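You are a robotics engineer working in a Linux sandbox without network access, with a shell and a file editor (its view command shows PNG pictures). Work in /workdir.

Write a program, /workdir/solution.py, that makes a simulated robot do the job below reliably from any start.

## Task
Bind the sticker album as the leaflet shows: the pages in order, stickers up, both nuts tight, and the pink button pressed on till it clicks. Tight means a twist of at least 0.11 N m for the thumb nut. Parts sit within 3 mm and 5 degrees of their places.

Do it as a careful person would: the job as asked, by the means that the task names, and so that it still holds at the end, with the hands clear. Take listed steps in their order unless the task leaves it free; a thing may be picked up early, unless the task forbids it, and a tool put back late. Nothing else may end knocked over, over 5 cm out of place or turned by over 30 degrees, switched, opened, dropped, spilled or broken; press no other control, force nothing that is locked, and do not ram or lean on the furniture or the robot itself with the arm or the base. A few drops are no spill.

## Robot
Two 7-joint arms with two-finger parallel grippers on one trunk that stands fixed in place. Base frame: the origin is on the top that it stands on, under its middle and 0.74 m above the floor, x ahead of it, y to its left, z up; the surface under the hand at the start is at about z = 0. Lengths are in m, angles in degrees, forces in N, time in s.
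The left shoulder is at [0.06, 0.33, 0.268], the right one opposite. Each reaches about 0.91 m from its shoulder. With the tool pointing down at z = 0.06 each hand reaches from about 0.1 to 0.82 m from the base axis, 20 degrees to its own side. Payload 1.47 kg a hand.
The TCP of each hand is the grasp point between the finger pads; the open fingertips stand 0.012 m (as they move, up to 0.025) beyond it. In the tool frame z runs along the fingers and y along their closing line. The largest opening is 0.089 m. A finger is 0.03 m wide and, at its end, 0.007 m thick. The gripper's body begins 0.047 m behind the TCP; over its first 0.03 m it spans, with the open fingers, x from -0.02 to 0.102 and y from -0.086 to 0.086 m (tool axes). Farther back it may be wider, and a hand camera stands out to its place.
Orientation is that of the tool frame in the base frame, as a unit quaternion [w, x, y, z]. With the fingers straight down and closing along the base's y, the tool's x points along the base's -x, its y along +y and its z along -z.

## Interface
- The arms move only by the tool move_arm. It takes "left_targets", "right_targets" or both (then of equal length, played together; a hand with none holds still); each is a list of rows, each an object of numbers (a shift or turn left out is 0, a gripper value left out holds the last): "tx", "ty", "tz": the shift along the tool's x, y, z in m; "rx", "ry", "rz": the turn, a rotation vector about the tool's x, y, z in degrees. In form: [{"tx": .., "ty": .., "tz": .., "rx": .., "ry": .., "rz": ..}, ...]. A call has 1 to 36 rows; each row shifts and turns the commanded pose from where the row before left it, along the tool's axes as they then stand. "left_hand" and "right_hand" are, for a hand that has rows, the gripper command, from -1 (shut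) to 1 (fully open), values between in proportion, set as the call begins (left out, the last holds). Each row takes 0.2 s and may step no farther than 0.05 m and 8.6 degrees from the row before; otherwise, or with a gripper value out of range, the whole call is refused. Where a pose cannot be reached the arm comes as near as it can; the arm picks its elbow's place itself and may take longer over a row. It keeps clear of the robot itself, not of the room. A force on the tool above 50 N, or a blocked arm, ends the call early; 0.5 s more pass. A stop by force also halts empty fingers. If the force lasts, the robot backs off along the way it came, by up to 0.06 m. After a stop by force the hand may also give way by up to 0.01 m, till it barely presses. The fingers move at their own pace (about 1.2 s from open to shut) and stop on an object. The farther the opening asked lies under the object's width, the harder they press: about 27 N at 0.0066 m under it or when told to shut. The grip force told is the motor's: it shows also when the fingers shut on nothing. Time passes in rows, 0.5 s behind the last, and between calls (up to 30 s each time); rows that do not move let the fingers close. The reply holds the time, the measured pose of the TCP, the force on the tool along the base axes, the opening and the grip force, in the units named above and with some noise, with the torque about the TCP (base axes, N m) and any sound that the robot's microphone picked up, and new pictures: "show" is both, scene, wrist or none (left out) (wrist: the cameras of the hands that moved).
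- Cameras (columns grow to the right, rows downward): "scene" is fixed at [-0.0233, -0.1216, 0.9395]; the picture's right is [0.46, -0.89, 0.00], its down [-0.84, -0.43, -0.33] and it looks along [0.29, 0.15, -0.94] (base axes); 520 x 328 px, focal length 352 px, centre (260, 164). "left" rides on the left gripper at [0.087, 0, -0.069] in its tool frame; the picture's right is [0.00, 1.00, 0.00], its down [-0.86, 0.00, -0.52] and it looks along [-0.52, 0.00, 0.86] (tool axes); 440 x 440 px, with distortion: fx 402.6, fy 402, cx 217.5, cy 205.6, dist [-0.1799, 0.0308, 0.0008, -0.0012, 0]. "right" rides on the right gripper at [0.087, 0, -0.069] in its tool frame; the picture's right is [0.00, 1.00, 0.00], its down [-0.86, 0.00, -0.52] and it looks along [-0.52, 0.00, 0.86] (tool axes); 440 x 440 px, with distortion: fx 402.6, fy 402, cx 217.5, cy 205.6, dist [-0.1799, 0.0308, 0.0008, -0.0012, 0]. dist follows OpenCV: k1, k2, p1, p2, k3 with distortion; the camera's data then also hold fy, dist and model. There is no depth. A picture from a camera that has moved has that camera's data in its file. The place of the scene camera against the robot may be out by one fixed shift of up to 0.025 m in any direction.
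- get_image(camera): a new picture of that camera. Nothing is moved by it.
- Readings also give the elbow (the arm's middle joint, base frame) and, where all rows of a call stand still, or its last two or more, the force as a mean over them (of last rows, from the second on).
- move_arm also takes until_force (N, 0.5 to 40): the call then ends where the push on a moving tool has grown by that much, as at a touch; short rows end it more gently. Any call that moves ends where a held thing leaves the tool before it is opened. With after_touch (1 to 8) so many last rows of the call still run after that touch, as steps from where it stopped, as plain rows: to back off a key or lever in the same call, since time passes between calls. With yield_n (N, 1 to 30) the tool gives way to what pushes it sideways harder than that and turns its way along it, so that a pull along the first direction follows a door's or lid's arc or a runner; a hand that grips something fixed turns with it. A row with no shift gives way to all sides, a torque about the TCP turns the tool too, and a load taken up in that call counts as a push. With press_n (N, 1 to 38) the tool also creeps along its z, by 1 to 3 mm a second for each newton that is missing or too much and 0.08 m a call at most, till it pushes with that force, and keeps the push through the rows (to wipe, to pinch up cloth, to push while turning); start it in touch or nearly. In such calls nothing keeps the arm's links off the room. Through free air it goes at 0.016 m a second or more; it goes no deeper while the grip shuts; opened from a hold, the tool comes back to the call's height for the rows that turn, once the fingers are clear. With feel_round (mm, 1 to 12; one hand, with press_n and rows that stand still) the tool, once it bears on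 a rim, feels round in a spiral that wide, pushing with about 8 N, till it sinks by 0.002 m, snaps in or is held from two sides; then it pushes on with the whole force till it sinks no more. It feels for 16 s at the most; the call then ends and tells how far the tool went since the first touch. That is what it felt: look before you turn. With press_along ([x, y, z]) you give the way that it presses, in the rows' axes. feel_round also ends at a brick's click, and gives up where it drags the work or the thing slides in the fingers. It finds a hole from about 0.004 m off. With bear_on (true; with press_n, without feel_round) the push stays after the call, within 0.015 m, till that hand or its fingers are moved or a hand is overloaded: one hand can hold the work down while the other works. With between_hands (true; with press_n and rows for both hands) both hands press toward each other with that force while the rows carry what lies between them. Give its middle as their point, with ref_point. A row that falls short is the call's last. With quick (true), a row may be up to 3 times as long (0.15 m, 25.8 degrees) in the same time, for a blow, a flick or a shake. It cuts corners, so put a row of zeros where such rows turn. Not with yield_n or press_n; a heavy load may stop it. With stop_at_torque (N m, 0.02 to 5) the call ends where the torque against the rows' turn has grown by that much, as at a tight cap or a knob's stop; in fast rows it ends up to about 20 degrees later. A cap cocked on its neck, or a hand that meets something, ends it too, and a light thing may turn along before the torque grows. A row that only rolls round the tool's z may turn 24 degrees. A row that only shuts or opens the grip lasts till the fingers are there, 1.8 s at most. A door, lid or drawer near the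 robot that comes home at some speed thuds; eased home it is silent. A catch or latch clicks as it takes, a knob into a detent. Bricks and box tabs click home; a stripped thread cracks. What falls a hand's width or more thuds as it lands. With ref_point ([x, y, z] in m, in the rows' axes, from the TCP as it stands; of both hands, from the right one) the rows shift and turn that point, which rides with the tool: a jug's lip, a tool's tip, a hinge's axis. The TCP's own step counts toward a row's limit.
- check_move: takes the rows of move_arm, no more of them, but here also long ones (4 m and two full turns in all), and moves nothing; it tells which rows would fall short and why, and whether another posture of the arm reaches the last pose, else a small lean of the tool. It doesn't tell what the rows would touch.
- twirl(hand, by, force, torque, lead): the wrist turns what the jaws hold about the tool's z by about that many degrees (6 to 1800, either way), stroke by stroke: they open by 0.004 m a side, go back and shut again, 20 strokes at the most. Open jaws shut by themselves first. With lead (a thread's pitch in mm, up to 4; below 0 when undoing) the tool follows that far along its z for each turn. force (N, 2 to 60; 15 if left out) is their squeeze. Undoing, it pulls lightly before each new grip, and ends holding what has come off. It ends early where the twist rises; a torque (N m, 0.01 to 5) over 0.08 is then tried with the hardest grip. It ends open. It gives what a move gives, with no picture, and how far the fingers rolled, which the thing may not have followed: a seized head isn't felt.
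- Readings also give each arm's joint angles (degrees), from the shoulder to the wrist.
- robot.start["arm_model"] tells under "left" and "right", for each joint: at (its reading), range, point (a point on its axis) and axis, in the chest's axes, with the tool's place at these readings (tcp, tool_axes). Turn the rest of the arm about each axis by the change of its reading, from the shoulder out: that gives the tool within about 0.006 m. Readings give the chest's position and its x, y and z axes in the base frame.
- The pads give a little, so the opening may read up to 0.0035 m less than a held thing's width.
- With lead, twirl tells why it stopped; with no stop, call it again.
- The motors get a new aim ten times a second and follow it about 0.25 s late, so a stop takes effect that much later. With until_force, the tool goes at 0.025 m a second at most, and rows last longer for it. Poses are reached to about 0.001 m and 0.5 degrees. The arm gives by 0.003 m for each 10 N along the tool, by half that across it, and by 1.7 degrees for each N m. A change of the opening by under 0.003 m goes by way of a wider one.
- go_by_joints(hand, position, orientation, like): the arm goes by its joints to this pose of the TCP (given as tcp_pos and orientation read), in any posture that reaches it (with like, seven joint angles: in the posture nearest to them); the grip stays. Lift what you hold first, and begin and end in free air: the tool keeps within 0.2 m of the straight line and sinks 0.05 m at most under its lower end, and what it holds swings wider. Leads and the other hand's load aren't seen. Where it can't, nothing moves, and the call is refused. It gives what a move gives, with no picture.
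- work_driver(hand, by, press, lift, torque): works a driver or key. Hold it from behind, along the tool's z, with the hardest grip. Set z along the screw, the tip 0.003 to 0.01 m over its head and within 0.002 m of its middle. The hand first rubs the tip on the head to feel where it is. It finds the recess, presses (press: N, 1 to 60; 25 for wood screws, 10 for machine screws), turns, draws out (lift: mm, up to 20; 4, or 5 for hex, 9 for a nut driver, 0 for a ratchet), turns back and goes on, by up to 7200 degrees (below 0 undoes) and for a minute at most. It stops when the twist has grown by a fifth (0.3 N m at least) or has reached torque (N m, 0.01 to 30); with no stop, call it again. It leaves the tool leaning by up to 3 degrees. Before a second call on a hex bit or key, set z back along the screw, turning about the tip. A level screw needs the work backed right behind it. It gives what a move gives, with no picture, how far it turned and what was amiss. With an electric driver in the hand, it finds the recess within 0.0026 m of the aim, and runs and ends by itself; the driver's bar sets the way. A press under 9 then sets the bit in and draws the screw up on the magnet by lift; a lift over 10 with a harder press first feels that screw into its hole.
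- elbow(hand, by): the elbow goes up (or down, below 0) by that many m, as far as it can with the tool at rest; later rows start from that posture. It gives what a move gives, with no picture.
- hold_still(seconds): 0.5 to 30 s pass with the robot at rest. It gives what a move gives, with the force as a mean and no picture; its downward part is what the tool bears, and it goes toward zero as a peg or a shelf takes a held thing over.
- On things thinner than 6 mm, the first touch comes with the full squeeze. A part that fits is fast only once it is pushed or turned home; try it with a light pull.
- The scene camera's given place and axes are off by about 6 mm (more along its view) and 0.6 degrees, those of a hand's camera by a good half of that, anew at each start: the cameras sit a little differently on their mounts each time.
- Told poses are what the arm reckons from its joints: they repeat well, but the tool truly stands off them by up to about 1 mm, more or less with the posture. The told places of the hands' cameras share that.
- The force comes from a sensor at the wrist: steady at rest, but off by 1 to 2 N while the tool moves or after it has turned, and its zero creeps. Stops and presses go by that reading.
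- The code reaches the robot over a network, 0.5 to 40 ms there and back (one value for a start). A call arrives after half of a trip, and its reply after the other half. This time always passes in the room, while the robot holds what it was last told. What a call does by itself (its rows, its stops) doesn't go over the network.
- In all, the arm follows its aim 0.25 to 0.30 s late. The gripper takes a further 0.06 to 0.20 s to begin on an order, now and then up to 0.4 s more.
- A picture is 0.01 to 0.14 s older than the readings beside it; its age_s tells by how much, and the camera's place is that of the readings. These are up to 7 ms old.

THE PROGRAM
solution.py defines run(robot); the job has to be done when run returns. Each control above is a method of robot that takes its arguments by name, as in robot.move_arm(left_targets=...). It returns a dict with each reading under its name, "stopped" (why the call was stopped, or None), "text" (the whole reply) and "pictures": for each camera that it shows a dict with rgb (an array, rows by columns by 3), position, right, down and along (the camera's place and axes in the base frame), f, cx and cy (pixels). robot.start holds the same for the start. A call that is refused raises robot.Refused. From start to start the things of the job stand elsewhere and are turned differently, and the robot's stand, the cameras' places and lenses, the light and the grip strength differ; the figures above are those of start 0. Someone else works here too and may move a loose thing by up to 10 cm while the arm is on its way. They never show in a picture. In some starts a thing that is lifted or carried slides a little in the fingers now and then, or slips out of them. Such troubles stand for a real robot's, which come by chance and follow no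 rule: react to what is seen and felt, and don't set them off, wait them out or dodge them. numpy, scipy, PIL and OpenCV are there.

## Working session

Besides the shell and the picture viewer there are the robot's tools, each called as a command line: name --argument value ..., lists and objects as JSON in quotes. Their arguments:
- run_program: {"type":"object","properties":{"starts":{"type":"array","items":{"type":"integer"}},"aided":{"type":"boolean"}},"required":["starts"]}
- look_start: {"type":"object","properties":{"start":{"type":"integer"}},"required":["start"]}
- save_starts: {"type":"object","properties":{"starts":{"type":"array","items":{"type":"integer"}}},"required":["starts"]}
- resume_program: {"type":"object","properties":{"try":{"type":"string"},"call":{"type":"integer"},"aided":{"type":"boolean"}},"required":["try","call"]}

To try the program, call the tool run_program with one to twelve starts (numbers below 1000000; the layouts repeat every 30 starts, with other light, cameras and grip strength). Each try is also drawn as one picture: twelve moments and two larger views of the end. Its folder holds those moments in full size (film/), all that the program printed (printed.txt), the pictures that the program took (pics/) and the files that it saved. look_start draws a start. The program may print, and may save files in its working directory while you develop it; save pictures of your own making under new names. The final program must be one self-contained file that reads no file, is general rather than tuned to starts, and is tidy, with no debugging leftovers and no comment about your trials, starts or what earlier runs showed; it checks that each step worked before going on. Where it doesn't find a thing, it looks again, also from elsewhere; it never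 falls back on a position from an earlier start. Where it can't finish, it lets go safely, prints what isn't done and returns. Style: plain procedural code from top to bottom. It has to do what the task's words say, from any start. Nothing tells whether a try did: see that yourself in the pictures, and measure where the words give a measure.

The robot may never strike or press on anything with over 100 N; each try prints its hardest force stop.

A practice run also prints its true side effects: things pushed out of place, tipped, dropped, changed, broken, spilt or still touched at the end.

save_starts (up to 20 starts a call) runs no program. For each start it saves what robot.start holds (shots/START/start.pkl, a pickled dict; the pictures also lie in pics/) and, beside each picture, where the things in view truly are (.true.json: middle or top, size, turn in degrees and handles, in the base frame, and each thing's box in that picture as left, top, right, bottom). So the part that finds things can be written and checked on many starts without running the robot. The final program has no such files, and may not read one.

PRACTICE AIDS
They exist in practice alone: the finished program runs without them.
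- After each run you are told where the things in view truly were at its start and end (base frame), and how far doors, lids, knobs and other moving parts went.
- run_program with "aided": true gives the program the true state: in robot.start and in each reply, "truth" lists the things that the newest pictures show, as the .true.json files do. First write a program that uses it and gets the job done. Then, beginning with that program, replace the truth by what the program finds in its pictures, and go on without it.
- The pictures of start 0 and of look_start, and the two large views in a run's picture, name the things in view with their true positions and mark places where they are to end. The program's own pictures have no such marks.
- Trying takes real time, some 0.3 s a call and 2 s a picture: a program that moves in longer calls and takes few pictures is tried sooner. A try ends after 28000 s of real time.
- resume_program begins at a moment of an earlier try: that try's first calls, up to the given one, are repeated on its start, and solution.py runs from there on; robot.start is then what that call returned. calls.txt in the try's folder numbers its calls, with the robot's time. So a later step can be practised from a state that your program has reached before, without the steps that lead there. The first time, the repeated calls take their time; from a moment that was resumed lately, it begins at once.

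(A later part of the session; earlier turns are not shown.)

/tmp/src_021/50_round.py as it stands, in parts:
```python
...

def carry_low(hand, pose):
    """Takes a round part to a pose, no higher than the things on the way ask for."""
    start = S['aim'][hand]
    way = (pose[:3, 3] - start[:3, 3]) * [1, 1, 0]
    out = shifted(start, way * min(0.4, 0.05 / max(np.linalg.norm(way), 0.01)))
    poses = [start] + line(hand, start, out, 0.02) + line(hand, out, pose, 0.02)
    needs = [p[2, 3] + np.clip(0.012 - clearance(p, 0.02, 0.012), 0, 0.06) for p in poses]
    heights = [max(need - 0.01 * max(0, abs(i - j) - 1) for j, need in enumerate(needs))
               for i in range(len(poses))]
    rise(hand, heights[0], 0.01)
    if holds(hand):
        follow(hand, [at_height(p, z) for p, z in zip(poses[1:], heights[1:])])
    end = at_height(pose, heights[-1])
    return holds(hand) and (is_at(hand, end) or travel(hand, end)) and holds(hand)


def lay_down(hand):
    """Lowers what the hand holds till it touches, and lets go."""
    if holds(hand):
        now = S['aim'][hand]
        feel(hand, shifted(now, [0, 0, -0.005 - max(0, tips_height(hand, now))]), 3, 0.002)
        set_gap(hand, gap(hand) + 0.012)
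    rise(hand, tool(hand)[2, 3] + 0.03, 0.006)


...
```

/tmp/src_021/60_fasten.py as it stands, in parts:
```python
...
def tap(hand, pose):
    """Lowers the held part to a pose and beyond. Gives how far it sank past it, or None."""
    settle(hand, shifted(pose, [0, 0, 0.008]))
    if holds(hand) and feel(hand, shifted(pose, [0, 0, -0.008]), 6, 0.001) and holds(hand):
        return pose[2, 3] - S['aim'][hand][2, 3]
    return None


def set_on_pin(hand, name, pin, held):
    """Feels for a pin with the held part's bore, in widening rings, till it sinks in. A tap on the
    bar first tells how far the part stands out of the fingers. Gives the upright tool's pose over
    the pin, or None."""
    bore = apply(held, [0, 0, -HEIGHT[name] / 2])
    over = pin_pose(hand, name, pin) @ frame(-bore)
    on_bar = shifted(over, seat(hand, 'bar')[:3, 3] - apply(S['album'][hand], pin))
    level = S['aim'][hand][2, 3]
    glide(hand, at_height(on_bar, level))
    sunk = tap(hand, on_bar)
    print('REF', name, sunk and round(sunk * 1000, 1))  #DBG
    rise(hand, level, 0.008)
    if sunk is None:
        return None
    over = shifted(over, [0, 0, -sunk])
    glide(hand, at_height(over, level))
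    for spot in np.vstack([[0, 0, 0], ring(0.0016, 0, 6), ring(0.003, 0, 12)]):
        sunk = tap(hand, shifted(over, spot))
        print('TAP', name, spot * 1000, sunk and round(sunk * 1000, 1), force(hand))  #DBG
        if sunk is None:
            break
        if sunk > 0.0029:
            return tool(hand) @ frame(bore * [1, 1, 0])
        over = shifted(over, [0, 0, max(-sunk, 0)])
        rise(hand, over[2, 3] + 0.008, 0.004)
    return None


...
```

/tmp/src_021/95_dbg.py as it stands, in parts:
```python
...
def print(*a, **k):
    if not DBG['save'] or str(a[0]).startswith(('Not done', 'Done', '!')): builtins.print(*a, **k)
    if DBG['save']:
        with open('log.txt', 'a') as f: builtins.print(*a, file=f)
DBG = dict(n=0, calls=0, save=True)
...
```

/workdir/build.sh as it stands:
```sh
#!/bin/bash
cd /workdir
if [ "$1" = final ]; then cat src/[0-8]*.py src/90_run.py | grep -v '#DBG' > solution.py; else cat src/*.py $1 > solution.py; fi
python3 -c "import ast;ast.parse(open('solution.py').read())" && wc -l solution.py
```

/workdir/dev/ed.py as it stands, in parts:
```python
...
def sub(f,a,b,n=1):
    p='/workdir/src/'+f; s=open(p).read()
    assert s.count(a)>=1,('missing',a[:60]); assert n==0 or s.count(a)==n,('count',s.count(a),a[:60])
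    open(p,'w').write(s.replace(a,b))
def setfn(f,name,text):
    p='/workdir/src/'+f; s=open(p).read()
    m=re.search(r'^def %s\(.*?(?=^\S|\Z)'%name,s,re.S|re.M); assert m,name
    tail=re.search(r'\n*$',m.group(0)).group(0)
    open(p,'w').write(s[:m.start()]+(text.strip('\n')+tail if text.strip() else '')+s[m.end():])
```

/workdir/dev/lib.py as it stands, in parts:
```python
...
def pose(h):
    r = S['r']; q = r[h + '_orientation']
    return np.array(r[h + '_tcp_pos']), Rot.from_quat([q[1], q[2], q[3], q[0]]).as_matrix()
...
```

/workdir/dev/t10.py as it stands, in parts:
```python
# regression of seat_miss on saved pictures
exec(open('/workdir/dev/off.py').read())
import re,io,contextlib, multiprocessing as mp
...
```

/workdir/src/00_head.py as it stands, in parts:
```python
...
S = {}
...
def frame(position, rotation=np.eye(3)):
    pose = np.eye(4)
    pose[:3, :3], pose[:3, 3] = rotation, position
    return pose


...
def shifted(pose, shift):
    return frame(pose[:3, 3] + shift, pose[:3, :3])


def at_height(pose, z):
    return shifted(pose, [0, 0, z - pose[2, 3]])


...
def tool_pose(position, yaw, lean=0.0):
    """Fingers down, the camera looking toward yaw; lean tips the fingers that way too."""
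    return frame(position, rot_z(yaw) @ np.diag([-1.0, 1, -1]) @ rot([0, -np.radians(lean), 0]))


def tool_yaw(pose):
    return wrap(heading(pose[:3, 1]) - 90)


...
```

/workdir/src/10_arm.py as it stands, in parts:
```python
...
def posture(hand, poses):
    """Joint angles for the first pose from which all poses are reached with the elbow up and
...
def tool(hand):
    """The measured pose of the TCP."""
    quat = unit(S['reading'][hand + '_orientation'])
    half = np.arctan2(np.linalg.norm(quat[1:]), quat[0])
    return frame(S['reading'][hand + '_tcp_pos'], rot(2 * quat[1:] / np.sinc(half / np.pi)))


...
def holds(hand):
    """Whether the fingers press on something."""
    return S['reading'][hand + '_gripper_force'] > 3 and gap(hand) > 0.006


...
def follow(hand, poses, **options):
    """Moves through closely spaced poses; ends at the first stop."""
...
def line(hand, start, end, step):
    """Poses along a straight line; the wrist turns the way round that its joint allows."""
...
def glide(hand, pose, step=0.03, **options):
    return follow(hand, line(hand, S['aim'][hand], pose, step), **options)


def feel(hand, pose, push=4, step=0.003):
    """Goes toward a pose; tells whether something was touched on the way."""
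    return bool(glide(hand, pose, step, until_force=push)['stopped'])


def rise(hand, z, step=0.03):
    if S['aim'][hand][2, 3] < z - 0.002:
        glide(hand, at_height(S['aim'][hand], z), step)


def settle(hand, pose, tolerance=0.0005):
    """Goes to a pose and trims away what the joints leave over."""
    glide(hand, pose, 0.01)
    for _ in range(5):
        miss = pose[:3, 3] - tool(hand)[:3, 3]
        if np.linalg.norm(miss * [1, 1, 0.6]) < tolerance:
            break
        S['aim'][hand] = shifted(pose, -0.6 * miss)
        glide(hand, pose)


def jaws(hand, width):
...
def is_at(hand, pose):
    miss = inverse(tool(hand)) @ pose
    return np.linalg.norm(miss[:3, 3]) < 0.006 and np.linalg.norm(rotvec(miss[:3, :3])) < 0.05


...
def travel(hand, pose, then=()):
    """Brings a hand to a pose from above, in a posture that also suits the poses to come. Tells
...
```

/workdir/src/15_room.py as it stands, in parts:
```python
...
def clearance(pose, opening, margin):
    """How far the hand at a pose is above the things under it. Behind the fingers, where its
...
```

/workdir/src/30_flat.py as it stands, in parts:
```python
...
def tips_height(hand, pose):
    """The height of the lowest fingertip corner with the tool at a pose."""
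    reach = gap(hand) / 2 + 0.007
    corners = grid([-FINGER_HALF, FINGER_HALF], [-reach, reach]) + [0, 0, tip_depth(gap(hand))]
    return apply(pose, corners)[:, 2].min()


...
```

View /workdir/runs/030_start223/film.png

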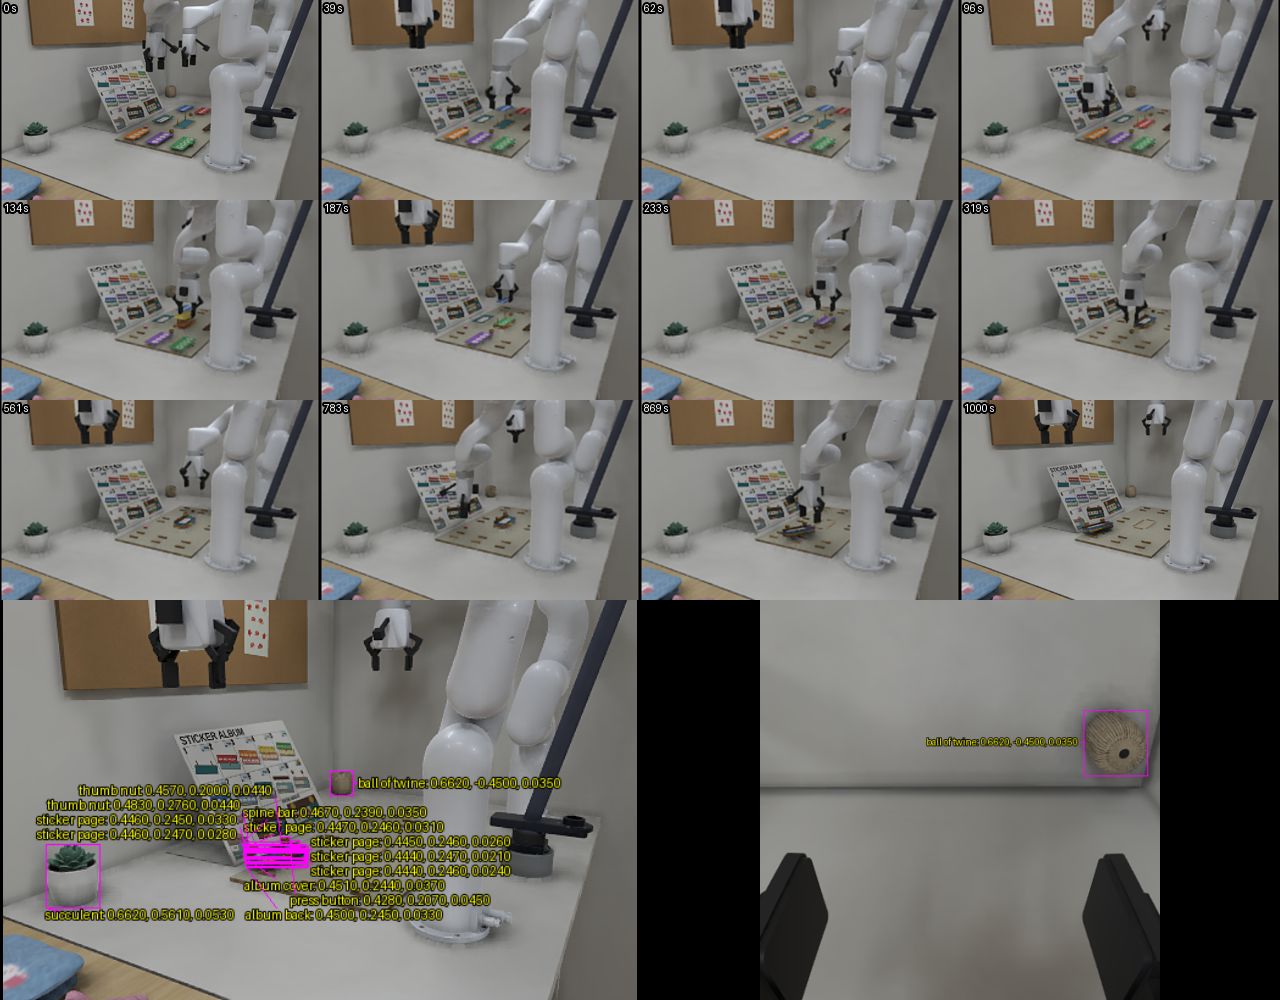

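```bash
cd /workdir; grep -n "REF button" -B8 -A30 runs/030_start223/log.txt | grep -v "PIC\|FIT" | cut -c1-230 | head -40; grep -h "above 50\|50 N" runs/030_start223/log.txt | cut -c1-300; echo; grep -h "^TAP\|^REF" runs/030*/log.txt | awk '{print $1,$2}' | sort | uniq -c; grep -h "^TAP button" -B1 runs/030*/log.txt | cut -c1-200 | sed 's/stopped in row.*changed//' | head -50
```

```text
508-  .359 798s l settle<grip_round [445.6 193.8 52.8] y180 s0 e [-0.   0.2 -0.2] F [0.0, 0.9, -0.3] g27.6/0 el0.31 J4,7=141,22 J5,6=-3,32 
509-  .360 800s l feel<grip_round [445.9 194.3 35.4] y-180 s0 e [0.3 0.7 0.4] F [0.0, 0.2, 0.0] g27.6/0 el0.30 J4,7=142,21 J5,6=-3,28 
510-  .361 801s l set_gap<grip_round [445.9 194.3 35.4] y-180 s0 e [0.3 0.7 0.4] F [0.1, 0.0, 0.0] g17.7/27 el0.30 J4,7=142,21 J5,6=-3,28 
511-  .362 802s l rise<grip_round [446.1 193.5 47.8] y180 s0 e [ 0.5 -0.1  0.4] F [0.4, 0.2, -0.3] g17.7/27 el0.30 J4,7=142,21 J5,6=-2,30 
512-  .363 805s l carry_low<fetch_round [309.4 18.9 91.3] y180 s0 e [-0.2 -0.5  0.5] F [0.3, -0.1, -0.3] g17.7/28 el0.29 J4,7=142,51 J5,6=0,38 
513-  .364 806s l set_on_pin<put_on_pin [338.9 61.3 91.3] y-180 s0 e [ 0.  -0.1  0.5] F [-0.1, 0.3, -0.2] g17.7/27 el0.30 J4,7=145,43 J5,6=1,38 
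514-  .365 807s l settle<tap [338.9 61.3 71.4] y-180 s0 e [ 0.  -0.1  0.2] F [0.1, 0.3, -0.2] g17.7/27 el0.29 J4,7=146,44 J5,6=-0,34 
515-  .366 811s l feel<tap [338.9 61.2 62.9] y-180 s0 e [ 0.  -0.2 -0. ] F [0.1, -0.1, 0.2] g17.7/27 el0.29 J4,7=146,45 J5,6=-2,32 stopped in row 14 (left hand): the force on the tool changed by as much as was asked; the commanded
516:REF button 0.3
517-  .367 812s l rise<set_on_pin [338.8 61.2 90.8] y180 s0 e [-0.1 -0.2 -0. ] F [0.0, -0.3, 0.0] g17.7/27 el0.30 J4,7=145,43 J5,6=1,37 
518-  .368 813s l set_on_pin<put_on_pin [309.4 19.5 90.4] y180 s0 e [-0.5  0.1 -0.4] F [0.0, 0.1, -0.2] g17.7/27 el0.29 J4,7=142,51 J5,6=0,38 
519-  .369 814s l settle<tap [309.5 19.7 69.4] y-180 s0 e [-0.4  0.3 -0.5] F [0.2, -0.2, -0.1] g17.7/28 el0.28 J4,7=143,53 J5,6=-2,34 
520-  .370 815s l settle<tap [309.6 19.5 69.7] y-180 s0 e [-0.3  0.1 -0.2] F [0.1, -0.1, 0.1] g17.7/27 el0.28 J4,7=143,53 J5,6=-2,34 
521-  .371 819s l feel<tap [309.8 18.7 57.0] y-180 s0 e [-0.1 -0.7  3.1] F [-0.6, -0.6, 4.1] g17.7/27 el0.28 J4,7=144,54 J5,6=-4,32 heard: snap
522-TAP button [0. 0. 0.] None [-0.6 -0.6  4.1]
523-  .372 820s l rise<carry_low [310.1 18.8 91.5] y-180 s0 e [ 0.2 -0.6  0.7] F [0.0, 0.1, -1.8] g17.7/28 el0.29 J4,7=142,51 J5,6=0,38 
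524-  .373 822s l carry_low<put_on_pin [322.2 207.0 64.3] y155 s0 e [ 0.6 -0.1  2.9] F [-0.8, -2.6, 3.0] g17.7/28 el0.34 J4,7=165,-2 J5,6=2,31 
525-  .374 824s l feel<lay_down [321.7 207.7 63.3] y155 s0 e [0.1 0.6 0. ] F [0.3, 0.0, -0.1] g17.7/28 el0.34 J4,7=165,-1 J5,6=2,31 stopped in row 3 (left hand): the force on the tool changed by as much as was asked; the commanded
526-  .375 825s l set_gap<lay_down [321.7 207.2 63.5] y155 s0 e [0.1 0.1 0.2] F [-0.1, -0.9, 1.2] g29.7/0 el0.34 J4,7=165,-2 J5,6=2,31 
527-  .376 826s l rise<lay_down [321.3 206.6 92.6] y155 s0 e [-0.3 -0.5 -0.9] F [0.2, -0.1, -0.2] g29.7/0 el0.35 J4,7=163,-2 J5,6=3,39 
528-  .377 828s l set_gap<sightings [321.7 206.8 92.4] y155 s0 e [ 0.1 -0.3 -1.1] F [0.2, 0.0, 0.0] g88.5/0 el0.35 J4,7=163,-2 J5,6=3,39 
529-  .378 829s l rise<travel [321.6 207.4 148.8] y155 s0 e [ 0.   0.3 -1.2] F [-0.1, -0.1, -0.1] g88.5/0 el0.36 J4,7=159,-2 J5,6=3,52 
530-  .379 831s l swing<travel [321.9 -72.8 300.1] y90 s0 e [ 0.3 -0.5  0.1] F [-0.2, -0.5, 0.6] g88.5/0 el0.28 J4,7=105,-33 J5,6=0,75 
531-  .380 832s l look<sightings [321.9 -72.4 300.1] y90 s0 e [ 0.3 -0.1  0.1] F [-0.2, -0.4, 0.3] g88.5/0 el0.28 J4,7=105,-33 J5,6=0,75 
533-  .381 834s l swing<travel [324.3 238.8 150.2] y161 s0 e [-0.2  0.6  0.2] F [0.1, 0.1, 0.0] g88.5/0 el0.35 J4,7=160,-4 J5,6=5,53 
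534-  .382 835s l travel<measure_round [324.4 237.6 80.6] y161 s0 e [-0.1 -0.6  0.6] F [0.2, 0.1, -0.1] g88.5/0 el0.33 J4,7=166,-4 J5,6=6,36 
535-  .383 836s l look<measure_round [324.3 238.1 80.4] y161 s0 e [-0.2 -0.1  0.4] F [0.2, 0.2, 0.1] g88.5/0 el0.33 J4,7=166,-4 J5,6=6,36 
537-  .384 839s r set_gap<sightings [449.5 -339.8 379.7] y-90 s0 e [-0.5  0.2 -0.3] F [0.1, -0.1, -0.2] g88.8/0 el-0.33 J4,7=109,-91 J5,6=-0,87 
538-  .385 840s l rise<park [324.4 238.5 150.6] y161 s0 e [-0.1  0.3  0.6] F [0.2, 0.2, 0.0] g88.5/0 el0.35 J4,7=160,-4 J5,6=5,53 
539-  .386 843s l swing<park [450.2 462.9 380.3] y90 s0 e [0.2 0.8 0.3] F [-0.5, -0.7, 0.8] g88.5/0 el0.34 J4,7=104,-107 J5,6=-2,88 
540-  .387 845s r swing<travel [321.1 197.1 299.8] y-90 s0 e [-0.5  0.6 -0.2] F [0.0, 0.1, -0.2] g88.8/0 el-0.20 J4,7=74,-18 J5,6=-15,84 
541-  .388 846s r look<sightings [321.6 196.8 299.7] y-90 s0 e [ 0.   0.3 -0.3] F [0.1, -0.2, -0.2] g88.8/0 el-0.20 J4,7=75,-18 J5,6=-14,83 
543-  .389 849s r swing<park [450.6 -339.8 380.0] y-90 s0 e [0.6 0.2 0. ] F [0.1, -0.1, 0.0] g88.8/0 el-0.33 J4,7=108,-91 J5,6=-0,88 
544-  .390 851s l swing<travel [324.2 199.6 150.1] y154 s0 e [-0.3 -0.1  0.1] F [-0.1, 0.0, 0.1] g88.5/0 el0.35 J4,7=158,-5 J5,6=7,52 
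545-  .391 852s l travel<measure_round [324.7 200.2 80.5] y154 s0 e [0.2 0.5 0.5] F [0.0, 0.1, 0.3] g88.5/0 el0.33 J4,7=163,-5 J5,6=6,36 
546-  .392 853s l look<measure_round [324.6 200.2 80.7] y154 s0 e [0.1 0.5 0.7] F [0.1, -0.1, 0.2] g88.5/0 el0.33 J4,7=163,-5 J5,6=7,35 
  .442 918s l travel<carry_low [421.9 206.7 62.0] y161 s0 e None F [0.2, 0.0, 1.3] g18.3/27 el0.31 J4,7=147,0 J5,6=-0,32 stopped in row 4 (left hand): the force on the tool passed its limit at 50 N (the readings are from after the stop); the commanded pose is now the measured one

     12 REF button
     24 REF nut
      1 REFUSED it
     12 TAP button
     24 TAP nut
  .373 825s l feel<tap [360.2 -31.4 55.9] y180 s0 e [ 0.1 -1.  -0. ] F [0.1, -0.4, 0.8] g17.7/26 el0.24 J4,7=128,56 J5,6=-8,36 heard: snap ; stopped in row 17 (left hand): the force on the tool change
TAP button [0. 0. 0.] 4.7 [ 0.1 -0.4  0.8]
--
  .364 813s l feel<tap [360.4 -131.1 56.8] y180 s0 e [ 0.8 -0.4  0. ] F [0.3, 0.2, 0.4] g17.5/26 el0.19 J4,7=109,63 J5,6=-10,44 heard: snap ; stopped in row 16 (left hand): the force on the tool chang
TAP button [0. 0. 0.] 4.7 [0.3 0.2 0.4]
--
  .346 783s l feel<tap [308.8 -31.3 56.8] y-180 s0 e [-0.1 -0.7 -0. ] F [0.0, -0.1, 0.3] g17.5/23 el0.25 J4,7=135,61 J5,6=-8,34 head pan, tilt: [-7.9, 63.6] ; heard: snap ; stopped in row 16 (left han
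TAP button [0. 0. 0.] 4.8 [ 0.  -0.1  0.3]
--
  .362 804s r feel<tap [360.8 18.8 56.5] y-180 s0 e [ 0.3 -0.4 -0. ] F [0.3, -0.2, 0.3] g17.7/23 el-0.25 J4,7=130,54 J5,6=-6,35 heard: snap ; stopped in row 17 (right hand): the force on the tool chan
TAP button [0. 0. 0.] 5.2 [ 0.3 -0.2  0.3]
--
  .417 908s r feel<tap [310.1 19.4 56.7] y-180 s0 e [0.5 0.7 0. ] F [0.3, 0.6, -0.6] g18.0/23 el-0.26 J4,7=137,59 J5,6=-6,34 heard: snap ; 
TAP button [0. 0. 0.] 5.0 [ 0.3  0.6 -0.6]
--
  .379 832s r feel<tap [359.0 68.1 56.2] y-180 s0 e [ 0.1 -0.2 -0. ] F [0.1, 0.0, 0.5] g17.6/25 el-0.27 J4,7=120,74 J5,6=-30,43 heard: snap ; stopped in row 16 (right hand): the force on the tool chan
TAP button [0. 0. 0.] 4.8 [0.1 0.  0.5]
--
  .352 786s l feel<tap [310.0 -29.9 57.8] y180 s0 e [-0.5 -0.  -0. ] F [-2.0, -1.0, -0.3] g17.2/26 el0.26 J4,7=135,61 J5,6=-8,34 heard: snap ; stopped in row 17 (left hand): the force on the tool chan
TAP button [0. 0. 0.] 3.9 [-2.  -1.  -0.3]
--
  .423 893s r feel<tap [359.1 18.5 55.7] y-180 s0 e [ 0.5 -0.1  0. ] F [0.5, -0.3, 0.6] g17.6/18 el-0.25 J4,7=131,53 J5,6=-5,35 heard: snap ; stopped in row 16 (right hand): the force on the tool chan
TAP button [0. 0. 0.] 4.9 [ 0.5 -0.3  0.6]
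--
  .378 815s l feel<tap [358.7 18.7 56.3] y-180 s0 e [-0.3 -0.5 -0. ] F [-0.2, -0.1, 0.8] g17.6/26 el0.27 J4,7=137,50 J5,6=-6,33 heard: snap ; stopped in row 16 (left hand): the force on the tool chang
TAP button [0. 0. 0.] 4.9 [-0.2 -0.1  0.8]
--
  .371 819s l feel<tap [309.8 18.7 57.0] y-180 s0 e [-0.1 -0.7  3.1] F [-0.6, -0.6, 4.1] g17.7/27 el0.28 J4,7=144,54 J5,6=-4,32 heard: snap
TAP button [0. 0. 0.] None [-0.6 -0.6  4.1]
--
  .428 894s r feel<tap [310.6 -81.2 56.2] y180 s0 e [0.2 0.4 0. ] F [0.1, 0.3, 0.7] g17.6/27 el-0.30 J4,7=153,44 J5,6=2,30  by as much as w
TAP button [0. 0. 0.] 5.3 [0.1 0.3 0.7]
--
  .480 994s r feel<tap [360.8 -31.8 56.7] y180 s0 e [0.3 0.3 0. ] F [0.3, 0.2, 0.6] g17.7/26 el-0.27 J4,7=138,50 J5,6=-6,33 heard: snap ;  
TAP button [0. 0. 0.] 5.0 [0.3 0.2 0.6]
```

```bash
cd /workdir; grep -h "^TAP nut\|^REF" runs/030*/log.txt | awk '{printf "%s:%s ", $1, ($1=="TAP"? $6 : $3)}'; echo; grep -c "heard: snap" runs/030*/log.txt | tr '\n' ' '; echo; grep -h "REFUSED" -A2 runs/030*/log.txt | cut -c1-330; for r in runs/030*; do echo == $r; grep "^NOT\|^BLOCKED\|^SHOVE\|^PUT\|^PLAN.*put -\?[0-9]\|left the tool\|thud\|pop" $r/log.txt | cut -c1-150; done
```

```text
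REF:0.2 TAP:4.1 REF:-0.2 TAP:4.4 REF:-0.0 REF:0.3 TAP:4.1 REF:0.9 TAP:4.1 REF:0.9 REF:-0.3 TAP:4.1 REF:0.3 TAP:4.1 REF:0.1 REF:0.8 TAP:3.7 REF:0.2 TAP:4.1 REF:-0.2 REF:0.4 TAP:4.0 REF:-0.3 TAP:4.4 REF:0.2 REF:0.4 TAP:4.2 REF:0.7 TAP:4.3 REF:0.1 REF:0.0 TAP:4.0 REF:0.0 TAP:4.1 REF:-0.0 REF:0.9 TAP:3.7 REF:-4.2 TAP:4.3 REF:0.6 REF:0.6 TAP:4.0 REF:0.7 TAP:4.3 REF:0.5 REF:0.4 TAP:4.1 REF:-0.0 TAP:4.3 REF:0.3 REF:0.1 TAP:4.0 REF:-0.4 TAP:4.2 REF:-0.3 REFUSED:found REF:-0.1 TAP:4.0 REF:-0.5 TAP:4.3 REF:-0.2 
runs/030_start211/log.txt:1 runs/030_start212/log.txt:1 runs/030_start213/log.txt:1 runs/030_start214/log.txt:1 runs/030_start216/log.txt:1 runs/030_start217/log.txt:1 runs/030_start220/log.txt:1 runs/030_start221/log.txt:1 runs/030_start222/log.txt:1 runs/030_start223/log.txt:1 runs/030_start237/log.txt:1 runs/030_start239/log.txt:1 
REFUSED it found no way there; nothing moved [287.5 172.5 150.0 | 44.4 -35.2 -129.4]
  .307 436s l swing<travel [284.8 166.4 150.5] y150 s32 e None F [0.1, 0.1, 0.0] g18.4/22 el0.61 J4,7=181,55 J5,6=-90,92 left hand out of reach, approached as far as the arm can: row 3 (row 3: joint 4 at its end (1 is at the shoulder); short by 0.001 m and 5.0 degrees)
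  .308 438s l feel<lay_down [286.8 163.1 135.5] y150 s31 e None F [-0.1, 0.0, -0.5] g18.4/22 el0.63 J4,7=181,56 J5,6=-90,78 left hand out of reach, approached as far as the arm can: row 10 (row 10: joint 4 at its end (1 is at the shoulder); short by 0.003 m and 0.0 degrees)
== runs/030_start211
== runs/030_start212
== runs/030_start213
== runs/030_start214
== runs/030_start216
PLAN nut 1.13 right yaw -180 lean 25 put 25 held [11.   0.  21.5] left 0
PLAN button 1.93 left yaw 180 lean -40 put -65 held [-7.1  0.  21.1] left 15
== runs/030_start217
BLOCKED purple
== runs/030_start220
BLOCKED bar
== runs/030_start221
  .140 202s r carry<thread_flat [420.4 -48.0 77.5] y-90 s0 e None F [-0.7, 1.0, 0.0] g39.6/0 el-0.27 J4,7=130,-49 J5,6=-5,39 stopped in row 7 (right h
NOT SEATED blue
  .157 228s r rise<thread_flat [436.4 -66.3 76.6] y-90 s0 e None F [-0.6, -0.1, -0.1] g48.8/0 el-0.28 J4,7=130,-52 J5,6=-5,38 stopped in row 5 (right 
NOT SEATED blue
NOT SEATED blue
== runs/030_start222
BLOCKED bar
== runs/030_start223
PLAN button 0.83 left yaw -131 lean 25 put 0 held [ 0.  -0.  17.3] left 23
PLAN button 0.42 left yaw 170 lean 0 put 0 held [-0.   0.  17.3] left 19
== runs/030_start237
  .111 164s l carry<thread_flat [279.2 77.4 76.9] y90 s0 e None F [-0.6, 0.4, -0.2] g39.7/0 el0.31 J4,7=156,-50 J5,6=12,34 stopped in row 7 (left hand
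NOT SEATED green
NOT SEATED bar
PLAN button 1.85 left yaw 180 lean -25 put -65 held [-11.1  -0.   21.9] left 2
== runs/030_start239
BLOCKED blue
  .246 330s r carry_low<fetch_round [340.1 -52.7 81.2] y-104 s0 e None F [0.3, 0.2, 0.4] g9.7/0 el-0.29 J4,7=144,-31 J5,6=-0,36 stopped in row 9 (righ
PLAN nut 5.69 right yaw -180 lean 15 put -65 held [-2.6  0.  22.5] left 100
PLAN nut 1.32 left yaw -112 lean 0 put -65 held [-9.  -0.  17.3] left 26
  .309 440s l set_gap<lay_down [286.9 163.1 135.5] y150 s31 e [0.1 0.  0. ] F [0.0, 0.2, 0.1] g30.8/0 el0.63 J4,7=181,56 J5,6=-90,78 heard: thud
PLAN nut 0.98 left yaw 151 lean 0 put -65 held [-9.   0.  17.3] left 6
```

```bash
cd /workdir; awk '/^  \.(23[6-9]|24[0-9]|29[5-9]|30[0-9]|31[0-2]) |^PLAN|^ROUND/' runs/030_start239/log.txt | cut -c1-220 | sed 's/stopped in row.*changed.*/TOUCH/' | head -50; echo; grep -n "REF nut -4.2" -B14 -A8 runs/030*/log.txt | cut -d/ -f2- | cut -c1-220 | sed 's/stopped in row.*/STOP/;s/log.txt//'
```

```text
  .236 313s r look<measure_round [231.1 -98.3 79.9] y-171 s0 e [ 0.  -0.1 -0.6] F [-0.6, -0.3, 0.2] g88.8/0 el-0.31 J4,7=163,21 J5,6=33,41 
ROUND nut [37, 38, 39] [232.6 -97.7  16.1] tilt 1 to 77 err 0.11 cost -0.5 next (np.float64(12.0), 52) [1.0, 1.0, 1.0]
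PLAN nut -4.78 right yaw -120 lean 0 put None held [ 0.   0.  18.8] left 0
  .237 318s r set_gap<fetch_round [231.2 -98.2 79.9] y-171 s0 e [ 0.1  0.  -0.6] F [-0.6, -0.3, 0.2] g28.1/0 el-0.31 J4,7=163,21 J5,6=33,41 
  .238 319s r rise<travel [230.7 -98.6 150.4] y-171 s0 e [-0.4 -0.4  0.4] F [-0.6, -0.3, 0.1] g28.1/0 el-0.33 J4,7=158,21 J5,6=29,58 
  .239 320s r swing<travel [232.6 -97.9 149.9] y-120 s0 e [ 0.  -0.2 -0.1] F [-0.5, -0.3, -0.1] g28.1/0 el-0.36 J4,7=158,-23 J5,6=21,55 
  .240 322s r travel<fetch_round [232.1 -98.1 79.7] y-120 s0 e [-0.5 -0.4 -0.3] F [-0.8, -0.3, -0.2] g28.1/0 el-0.33 J4,7=163,-22 J5,6=22,38 
  .241 323s r settle<grip_round [232.0 -97.8 52.9] y-120 s0 e [-0.6 -0.1 -0.1] F [-0.6, -0.2, 0.1] g28.1/0 el-0.31 J4,7=165,-20 J5,6=20,30 
  .242 323s r settle<grip_round [233.0 -97.5 53.0] y-120 s0 e [0.4 0.2 0. ] F [-0.6, -0.2, 0.0] g28.1/0 el-0.31 J4,7=164,-20 J5,6=20,30 
  .243 326s r feel<grip_round [232.5 -97.7 34.6] y-120 s0 e [-0.1  0.  -0.4] F [0.0, 0.0, -0.1] g28.1/0 el-0.30 J4,7=165,-18 J5,6=17,24 
  .244 327s r set_gap<grip_round [233.2 -97.5 34.6] y-120 s0 e [ 0.6  0.2 -0.4] F [0.2, 0.2, 0.7] g18.9/22 el-0.30 J4,7=165,-18 J5,6=17,24 
  .245 328s r rise<grip_round [232.8 -97.8 46.7] y-120 s0 e [ 0.2 -0.1  0.1] F [-0.1, 0.1, -0.3] g18.9/13 el-0.31 J4,7=165,-20 J5,6=19,28 
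  .246 330s r carry_low<fetch_round [340.1 -52.7 81.2] y-104 s0 e None F [0.3, 0.2, 0.4] g9.7/0 el-0.29 J4,7=144,-31 J5,6=-0,36 stopped in row 9 (right hand): the held thing left the tool; the commanded pose is now the m
  .247 332s r rise<lay_down [339.1 -52.7 111.1] y-104 s0 e [-1.   0.  -0.1] F [-0.1, 0.2, -0.2] g9.7/0 el-0.30 J4,7=143,-34 J5,6=4,41 
  .248 334s r set_gap<measure_round [339.2 -52.7 111.0] y-104 s0 e [-0.9  0.  -0.2] F [0.2, 0.1, 0.0] g88.8/0 el-0.30 J4,7=143,-34 J5,6=4,41 
  .249 335s r rise<travel [338.8 -53.2 149.4] y-104 s0 e [-1.3 -0.5 -0.6] F [0.2, 0.1, -0.1] g88.8/0 el-0.30 J4,7=140,-37 J5,6=8,48 
ROUND nut [42, 43, 44] [188.9 132.2   7.9] tilt 179 to -69 err 0.13 cost 3.7 next (np.float64(12.1), 61) [1.0, 1.0, 0.8]
PLAN nut 5.69 right yaw -180 lean 15 put -65 held [-2.6  0.  22.5] left 100
  .295 412s l travel<measure_round [271.7 152.4 81.0] y95 s0 e [0.1 0.6 0. ] F [-0.5, 0.2, -0.1] g88.8/0 el0.35 J4,7=166,-53 J5,6=11,37 
  .296 413s l look<measure_round [271.6 152.4 81.1] y95 s0 e [-0.   0.6  0.1] F [-0.6, -0.1, -0.3] g88.8/0 el0.35 J4,7=166,-53 J5,6=11,37 
ROUND nut [45, 46, 47] [269.2 150.   18.8] tilt 91 to 68 err 0.11 cost 20.6 next (np.float64(41.8), 13) [-0.0, 0.2, 0.8]
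PLAN nut 1.32 left yaw -112 lean 0 put -65 held [-9.  -0.  17.3] left 26
  .297 416s l set_gap<fetch_round [271.7 152.3 81.1] y95 s0 e [0.1 0.5 0.1] F [-0.2, -0.1, -0.2] g27.6/0 el0.35 J4,7=166,-53 J5,6=11,37 
  .298 417s l rise<travel [271.6 151.5 150.2] y95 s0 e [-0.  -0.3  0.2] F [-0.6, 0.0, -0.3] g27.6/0 el0.37 J4,7=161,-53 J5,6=10,54 
  .299 421s l swing<travel [272.5 158.4 150.1] y-112 s0 e [-0.   0.1  0.1] F [-0.7, -0.2, -0.2] g27.6/0 el0.37 J4,7=161,97 J5,6=12,54 
  .300 422s l travel<fetch_round [272.8 158.0 81.4] y-112 s0 e [ 0.3 -0.3  0.2] F [-0.9, -0.1, 0.1] g27.6/0 el0.34 J4,7=167,97 J5,6=14,37 
  .301 423s l settle<grip_round [272.5 158.5 54.3] y-112 s0 e [-0.   0.2  0.1] F [-0.8, 0.0, -0.2] g27.6/0 el0.33 J4,7=168,97 J5,6=13,30 
  .302 426s l feel<grip_round [272.5 158.4 36.2] y-112 s0 e [-0.   0.1  0. ] F [-0.1, 0.1, 0.0] g27.6/0 el0.32 J4,7=168,98 J5,6=12,24 
  .303 427s l set_gap<grip_round [272.4 158.4 36.2] y-112 s0 e [-0.1  0.1  0. ] F [-0.1, -0.2, 0.1] g18.4/22 el0.32 J4,7=168,98 J5,6=12,24 
  .304 428s l rise<grip_round [272.3 158.6 48.3] y-112 s0 e [-0.2  0.3  0.1] F [0.1, -0.3, -0.8] g18.4/23 el0.33 J4,7=168,97 J5,6=13,28 
  .305 434s l carry_low<fetch_round [282.9 167.7 102.0] y161 s29 e None F [-0.3, -0.4, -0.2] g18.4/22 el0.58 J4,7=181,75 J5,6=-87,52 left hand out of reach, approached as far as the arm can: row 16 (row 16: joint 4 at it
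  .306 435s l rise<travel [282.3 167.9 149.4] y161 s29 e [-0.6  0.2 -0.6] F [-0.3, -0.2, -0.1] g18.4/22 el0.60 J4,7=178,68 J5,6=-70,62 
  .307 436s l swing<travel [284.8 166.4 150.5] y150 s32 e None F [0.1, 0.1, 0.0] g18.4/22 el0.61 J4,7=181,55 J5,6=-90,92 left hand out of reach, approached as far as the arm can: row 3 (row 3: joint 4 at its end (1 is at
  .308 438s l feel<lay_down [286.8 163.1 135.5] y150 s31 e None F [-0.1, 0.0, -0.5] g18.4/22 el0.63 J4,7=181,56 J5,6=-90,78 left hand out of reach, approached as far as the arm can: row 10 (row 10: joint 4 at its end (1 
  .309 440s l set_gap<lay_down [286.9 163.1 135.5] y150 s31 e [0.1 0.  0. ] F [0.0, 0.2, 0.1] g30.8/0 el0.63 J4,7=181,56 J5,6=-90,78 heard: thud
  .310 441s l rise<lay_down [287.3 162.8 165.4] y150 s31 e [ 0.5 -0.3 -0.1] F [0.0, 0.0, 0.0] g30.8/0 el0.63 J4,7=178,57 J5,6=-81,81 
  .311 443s l set_gap<measure_round [287.3 162.7 165.5] y150 s31 e [ 0.5 -0.4  0. ] F [-0.1, 0.0, 0.1] g88.8/0 el0.63 J4,7=178,57 J5,6=-80,81 
  .312 445s l swing<travel [269.2 150.0 149.8] y140 s0 e [ 0.   0.  -0.2] F [-0.2, 0.0, -0.5] g88.8/0 el0.37 J4,7=161,-9 J5,6=12,54 
ROUND nut [48, 49, 50] [287.2 160.6  18.7] tilt 59 to -29 err 0.09 cost -2.2 next (np.float64(10.8), 9) [1.0, 1.0, 1.0]
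PLAN nut 0.98 left yaw 151 lean 0 put -65 held [-9.   0.  17.3] left 6
ROUND nut [51, 52, 53] [279.7 162.1  15.8] tilt 0 to -73 err 0.07 cost -7.0 next (np.float64(11.8), 50) [1.0, 1.0, 1.0]
PLAN nut -4.75 left yaw 150 lean 0 put None held [ 0.   0.  19.2] left 0
ROUND nut [55, 56, 57] [281.8 -78.7  16.6] tilt 1 to -101 err 0.10 cost -1.2 next (np.float64(11.1), 52) [1.0, 1.0, 1.0]
PLAN nut -4.82 right yaw -135 lean 0 put None held [ 0.   0.  18.4] left 0
ROUND button [60, 61, 62] [ 435.6 -337.4    7.1] tilt 3 to 78 err 0.10 cost -1.2 next (np.float64(14.1), 59) [1.0, 1.0, 1.0]
PLAN button -4.79 right yaw -180 lean 0 put None held [ 0.   0.  18.9] left 0

030_start221/-501-  .340 641s r travel<fetch_round [368.5 -77.7 80.1] y-135 s0 e [-0.  -0.3  0.1] F [-0.8, 0.6, 0.0] g27.6/0 el-0.29 J4,7=143,-5 J5,6=-1,36 
030_start221/-502-  .341 642s r settle<grip_round [368.5 -77.9 52.6] y-135 s0 e [-0.  -0.5 -0.4] F [-0.6, 0.3, 0.1] g27.6/0 el-0.29 J4,7=144,-4 J5,6=-3,31 
030_start221/-503-  .342 642s r settle<grip_round [368.5 -77.8 52.8] y-135 s0 e [-0.  -0.4 -0.2] F [-0.6, 0.2, 0.2] g27.6/0 el-0.28 J4,7=144,-4 J5,6=-3,31 
030_start221/-504-  .343 645s r feel<grip_round [368.6 -77.4 34.9] y-135 s0 e [ 0.1  0.  -0.1] F [0.3, 0.1, 0.0] g27.6/0 el-0.28 J4,7=144,-2 J5,6=-5,28 
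030_start221/-505-  .344 646s r set_gap<grip_round [368.6 -77.4 35.0] y-135 s0 e [0.1 0.  0. ] F [0.1, -0.1, 0.1] g18.8/19 el-0.28 J4,7=144,-2 J5,6=-5,28 
030_start221/-506-  .345 648s r rise<grip_round [368.3 -77.5 47.8] y-135 s0 e [-0.2 -0.1  0.8] F [-0.2, 0.0, -0.6] g18.8/20 el-0.28 J4,7=144,-3 J5,6=-3,30 
030_start221/-507-  .346 649s r rise<carry_low [368.4 -77.3 62.3] y-135 s0 e [-0.1  0.1  0.6] F [0.1, 0.1, -0.1] g18.8/20 el-0.29 J4,7=144,-4 J5,6=-2,32 
030_start221/-508-  .347 651s r carry_low<fetch_round [387.6 101.6 85.3] y-90 s0 e [-0.   1.  -0.2] F [0.3, -0.4, 0.1] g18.8/20 el-0.22 J4,7=110,-28 J5,6=-13,47 
030_start221/-509-  .348 652s r set_on_pin<put_on_pin [387.4 61.3 85.6] y-90 s0 e [-0.3  0.6  0.1] F [0.4, -0.7, -0.3] g18.8/19 el-0.24 J4,7=118,-32 J5,6=-11,44 
030_start221/-510-  .349 653s r settle<tap [387.7 61.3 70.9] y-90 s0 e [0.  0.6 0.6] F [0.4, -0.7, -0.4] g18.8/20 el-0.24 J4,7=118,-31 J5,6=-12,42 
030_start221/-511-  .350 654s r settle<tap [387.7 61.2 70.7] y-90 s0 e [0.  0.5 0.4] F [0.6, -0.6, -0.3] g18.8/20 el-0.24 J4,7=118,-31 J5,6=-12,42 
030_start221/-512-  .351 655s r settle<tap [388.0 60.0 70.3] y-90 s0 e [ 0.3 -0.7 -0. ] F [0.5, -0.4, -0.6] g18.8/19 el-0.24 J4,7=118,-31 J5,6=-12,42 
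030_start221/-513-  .352 656s r settle<tap [387.6 61.1 70.3] y-90 s0 e [-0.1  0.4 -0. ] F [0.3, -0.4, -0.2] g18.8/20 el-0.24 J4,7=118,-31 J5,6=-12,42 
030_start221/-514-  .353 658s r feel<tap [387.9 61.3 66.5] y-90 s0 e [0.2 0.6 0. ] F [0.0, 0.1, 0.0] g18.8/19 el-0.24 J4,7=118,-31 J5,6=-13,42 STOP
030_start221/:515:REF nut -4.2
030_start221/-516-  .354 659s r rise<set_on_pin [387.5 61.2 86.0] y-90 s0 e [-0.2  0.5  0.5] F [0.0, -0.1, -0.2] g18.8/20 el-0.24 J4,7=118,-32 J5,6=-11,44 
030_start221/-517-  .355 660s r set_on_pin<put_on_pin [387.9 100.9 85.5] y-90 s0 e [0.3 0.2 0. ] F [0.0, -0.2, -0.3] g18.8/20 el-0.22 J4,7=110,-28 J5,6=-13,47 
030_start221/-518-  .356 661s r settle<tap [387.8 101.0 83.2] y-90 s0 e [ 0.2  0.3 -0.3] F [-0.5, 0.1, -0.4] g18.8/19 el-0.22 J4,7=110,-28 J5,6=-13,47 
030_start221/-519-  .357 665s r feel<tap [387.5 100.8 71.2] y-90 s0 e [-0.1  0.1 -0. ] F [-0.2, 0.0, 0.3] g18.8/20 el-0.22 J4,7=111,-28 J5,6=-14,45 STOP
030_start221/-520-TAP nut [0. 0. 0.] 4.3 [-0.2  0.   0.3]
030_start221/-521-  .358 666s r set_gap<put_on_pin [387.5 100.8 71.1] y-90 s0 e [-0.1  0.1 -0.1] F [0.2, 0.2, 0.2] g28.0/0 el-0.22 J4,7=111,-28 J5,6=-14,45 
030_start221/-522-  .359 667s r settle<turn_tight [387.8 101.4 65.7] y-90 s0 e [0.3 0.7 0.4] F [0.3, -0.1, -0.1] g28.0/0 el-0.22 J4,7=111,-27 J5,6=-14,44 
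030_start221/-523-  .360 668s r settle<turn_tight [387.0 99.9 64.6] y-90 s0 e [-0.5 -0.8 -0.7] F [0.1, 0.0, 0.2] g28.0/0 el-0.22 J4,7=111,-27 J5,6=-14,44 
```

```bash
cd /workdir; cat > /tmp/e.py <<'EOF'
import sys; sys.path.insert(0,'/workdir/dev')
from ed import *
sub('50_round.py', """        feel(hand, shifted(now, [0, 0, -0.005 - max(0, tips_height(hand, now))]), 3, 0.002)
""", """        with suppress(Trouble):
            feel(hand, shifted(now, [0, 0, -0.005 - max(0, tips_height(hand, now))]), 3, 0.002)
""")
setfn('50_round.py','carry_low','''
def carry_low(hand, pose):
    """Takes a round part to a pose, no higher than the things on the way ask for. The tool leans
    only once it is there. Where the arm cannot follow that way, it goes by a higher one."""
    start, upright = S['aim'][hand], tool_pose(pose[:3, 3], tool_yaw(pose))
    way = (pose[:3, 3] - start[:3, 3]) * [1, 1, 0]
    out = shifted(start, way * min(0.4, 0.05 / max(np.linalg.norm(way), 0.01)))
    poses = [start]
    for goal in (out, upright, pose):
        poses += line(hand, poses[-1], goal, 0.02)
    needs = [p[2, 3] + np.clip(0.012 - clearance(p, 0.02, 0.012), 0, 0.06) for p in poses]
    heights = [max(need - 0.01 * max(0, abs(i - j) - 1) for j, need in enumerate(needs))
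               for i in range(len(poses))]
    poses = [at_height(p, z) for p, z in zip(poses, heights)]
    rise(hand, heights[0], 0.01)
    print('LOW', [i for i, p in enumerate(poses) if posture(hand, [p]) is None], len(poses))  #DBG
    if holds(hand) and all(posture(hand, [p]) is not None for p in poses[1::2]):
        follow(hand, poses[1:])
    return holds(hand) and (is_at(hand, poses[-1]) or travel(hand, poses[-1])) and holds(hand)
''')
sub('10_arm.py', """        glide(hand, pose)
    return is_at(hand, pose)
""", """        glide(hand, pose, **({'until_force': 10} if holds(hand) else {}))
    return is_at(hand, pose)
""")
sub('60_fasten.py', "feel(hand, shifted(pose, [0, 0, -0.008]), 6, 0.001)", "feel(hand, shifted(pose, [0, 0, -0.013]), 6, 0.001)")
sub('60_fasten.py', """        if sunk is None:
            break
        if sunk > 0.0029:
            return tool(hand) @ frame(bore * [1, 1, 0])
""", """        if S['clicked'] or 0.0029 < (sunk or 0) < 0.0075:
            return tool(hand) @ frame(bore * [1, 1, 0])
        if sunk is None or sunk > 0.0029:
            break
""")
EOF
python3 /tmp/e.py; sed -n '/^def set_on_pin/,/^def turn_tight/p' src/60_fasten.py; sed -n '/^def posture/,/^# ---/p' src/10_arm.py
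```

```text
def set_on_pin(hand, name, pin, held):
    """Feels for a pin with the held part's bore, in widening rings, till it sinks in. A tap on the
    bar first tells how far the part stands out of the fingers. Gives the upright tool's pose over
    the pin, or None."""
    bore = apply(held, [0, 0, -HEIGHT[name] / 2])
    over = pin_pose(hand, name, pin) @ frame(-bore)
    on_bar = shifted(over, seat(hand, 'bar')[:3, 3] - apply(S['album'][hand], pin))
    level = S['aim'][hand][2, 3]
    glide(hand, at_height(on_bar, level))
    sunk = tap(hand, on_bar)
    print('REF', name, sunk and round(sunk * 1000, 1))  #DBG
    rise(hand, level, 0.008)
    if sunk is None:
        return None
    over = shifted(over, [0, 0, -sunk])
    glide(hand, at_height(over, level))
    for spot in np.vstack([[0, 0, 0], ring(0.0016, 0, 6), ring(0.003, 0, 12)]):
        sunk = tap(hand, shifted(over, spot))
        print('TAP', name, spot * 1000, sunk and round(sunk * 1000, 1), force(hand))  #DBG
        if S['clicked'] or 0.0029 < (sunk or 0) < 0.0075:
            return tool(hand) @ frame(bore * [1, 1, 0])
        if sunk is None or sunk > 0.0029:
            break
        over = shifted(over, [0, 0, max(-sunk, 0)])
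        rise(hand, over[2, 3] + 0.008, 0.004)
    return None


def put_on_pin(name, pin):
    """Fetches a nut or the button and leaves it on its pin. Gives the hand, still around it, and
    the tool's pose over the pin."""
    for _ in range(5):
        hand, held = fetch_round(name, pin)
        pose = set_on_pin(hand, name, pin, held)
        if pose is not None:
            set_gap(hand, DIAMETER[name] + 0.009)
            return hand, tool_pose(pose[:3, 3], tool_yaw(pose))
        put = free_place(hand, 0, S['middle'])
        if holds(hand) and put is not None:
            carry_low(hand, put)
        lay_down(hand)
        S['views'] = []
    raise Trouble(f'a {name} would not take on its pin')


def turn_tight(hand, pose):
def posture(hand, poses):
    """Joint angles for the first pose from which all poses are reached with the elbow up and
    not swung outward, or None."""
    bearing = azimuth(hand, poses[-1][:3, 3])
    if hand == 'right' and bearing < 55 and slant(-poses[-1][:3, 2]) > 1:
        return None
    for first in 0.6 * bearing + np.array([0, -10, 10, -20, 20, -30, 30]):
        found = []
        for pose in poses:
            joints = joints_for(hand, pose, first)
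            if joints is None:
                break
            elbow = arm_at(hand, joints)[1][3]
            if SIDE[hand] * elbow[1] > ELBOW_OUT[hand] or elbow[2] < 0.3:
                break
            found.append(joints)
        else:
            return found[0]
    return None


# ---------------------------------------------------------------- moving
```

```bash
cd /workdir; ./build.sh; cat > dev/an.sh <<'EOF'
#!/bin/bash
# anomalies of a batch
for r in /workdir/runs/$1*; do echo == $(basename $r); grep "^NOT\|^BLOCKED\|^SHOVE\|^PUT\|^PLAN.*put -\?[0-9]\|left the tool\|thud\|pop\|REFUSED\|out of reach\|limit at 50\|blocked\|^LOW \[[0-9]\|^TAP.*None\|^TAP [a-z]* \[ *-\?[1-3]\|^REF [a-z]* \(None\|-\?[2-9]\)" $r/log.txt | sed 's/ e \(None\|\[[^]]*\]\) F.*J5,6=[-0-9,]* / /; s/stopped in row [0-9]* ([a-z]* hand): //; s/; the commanded.*//' | cut -c1-130; done
EOF
chmod +x dev/an.sh
```

```text
1647 solution.py
```

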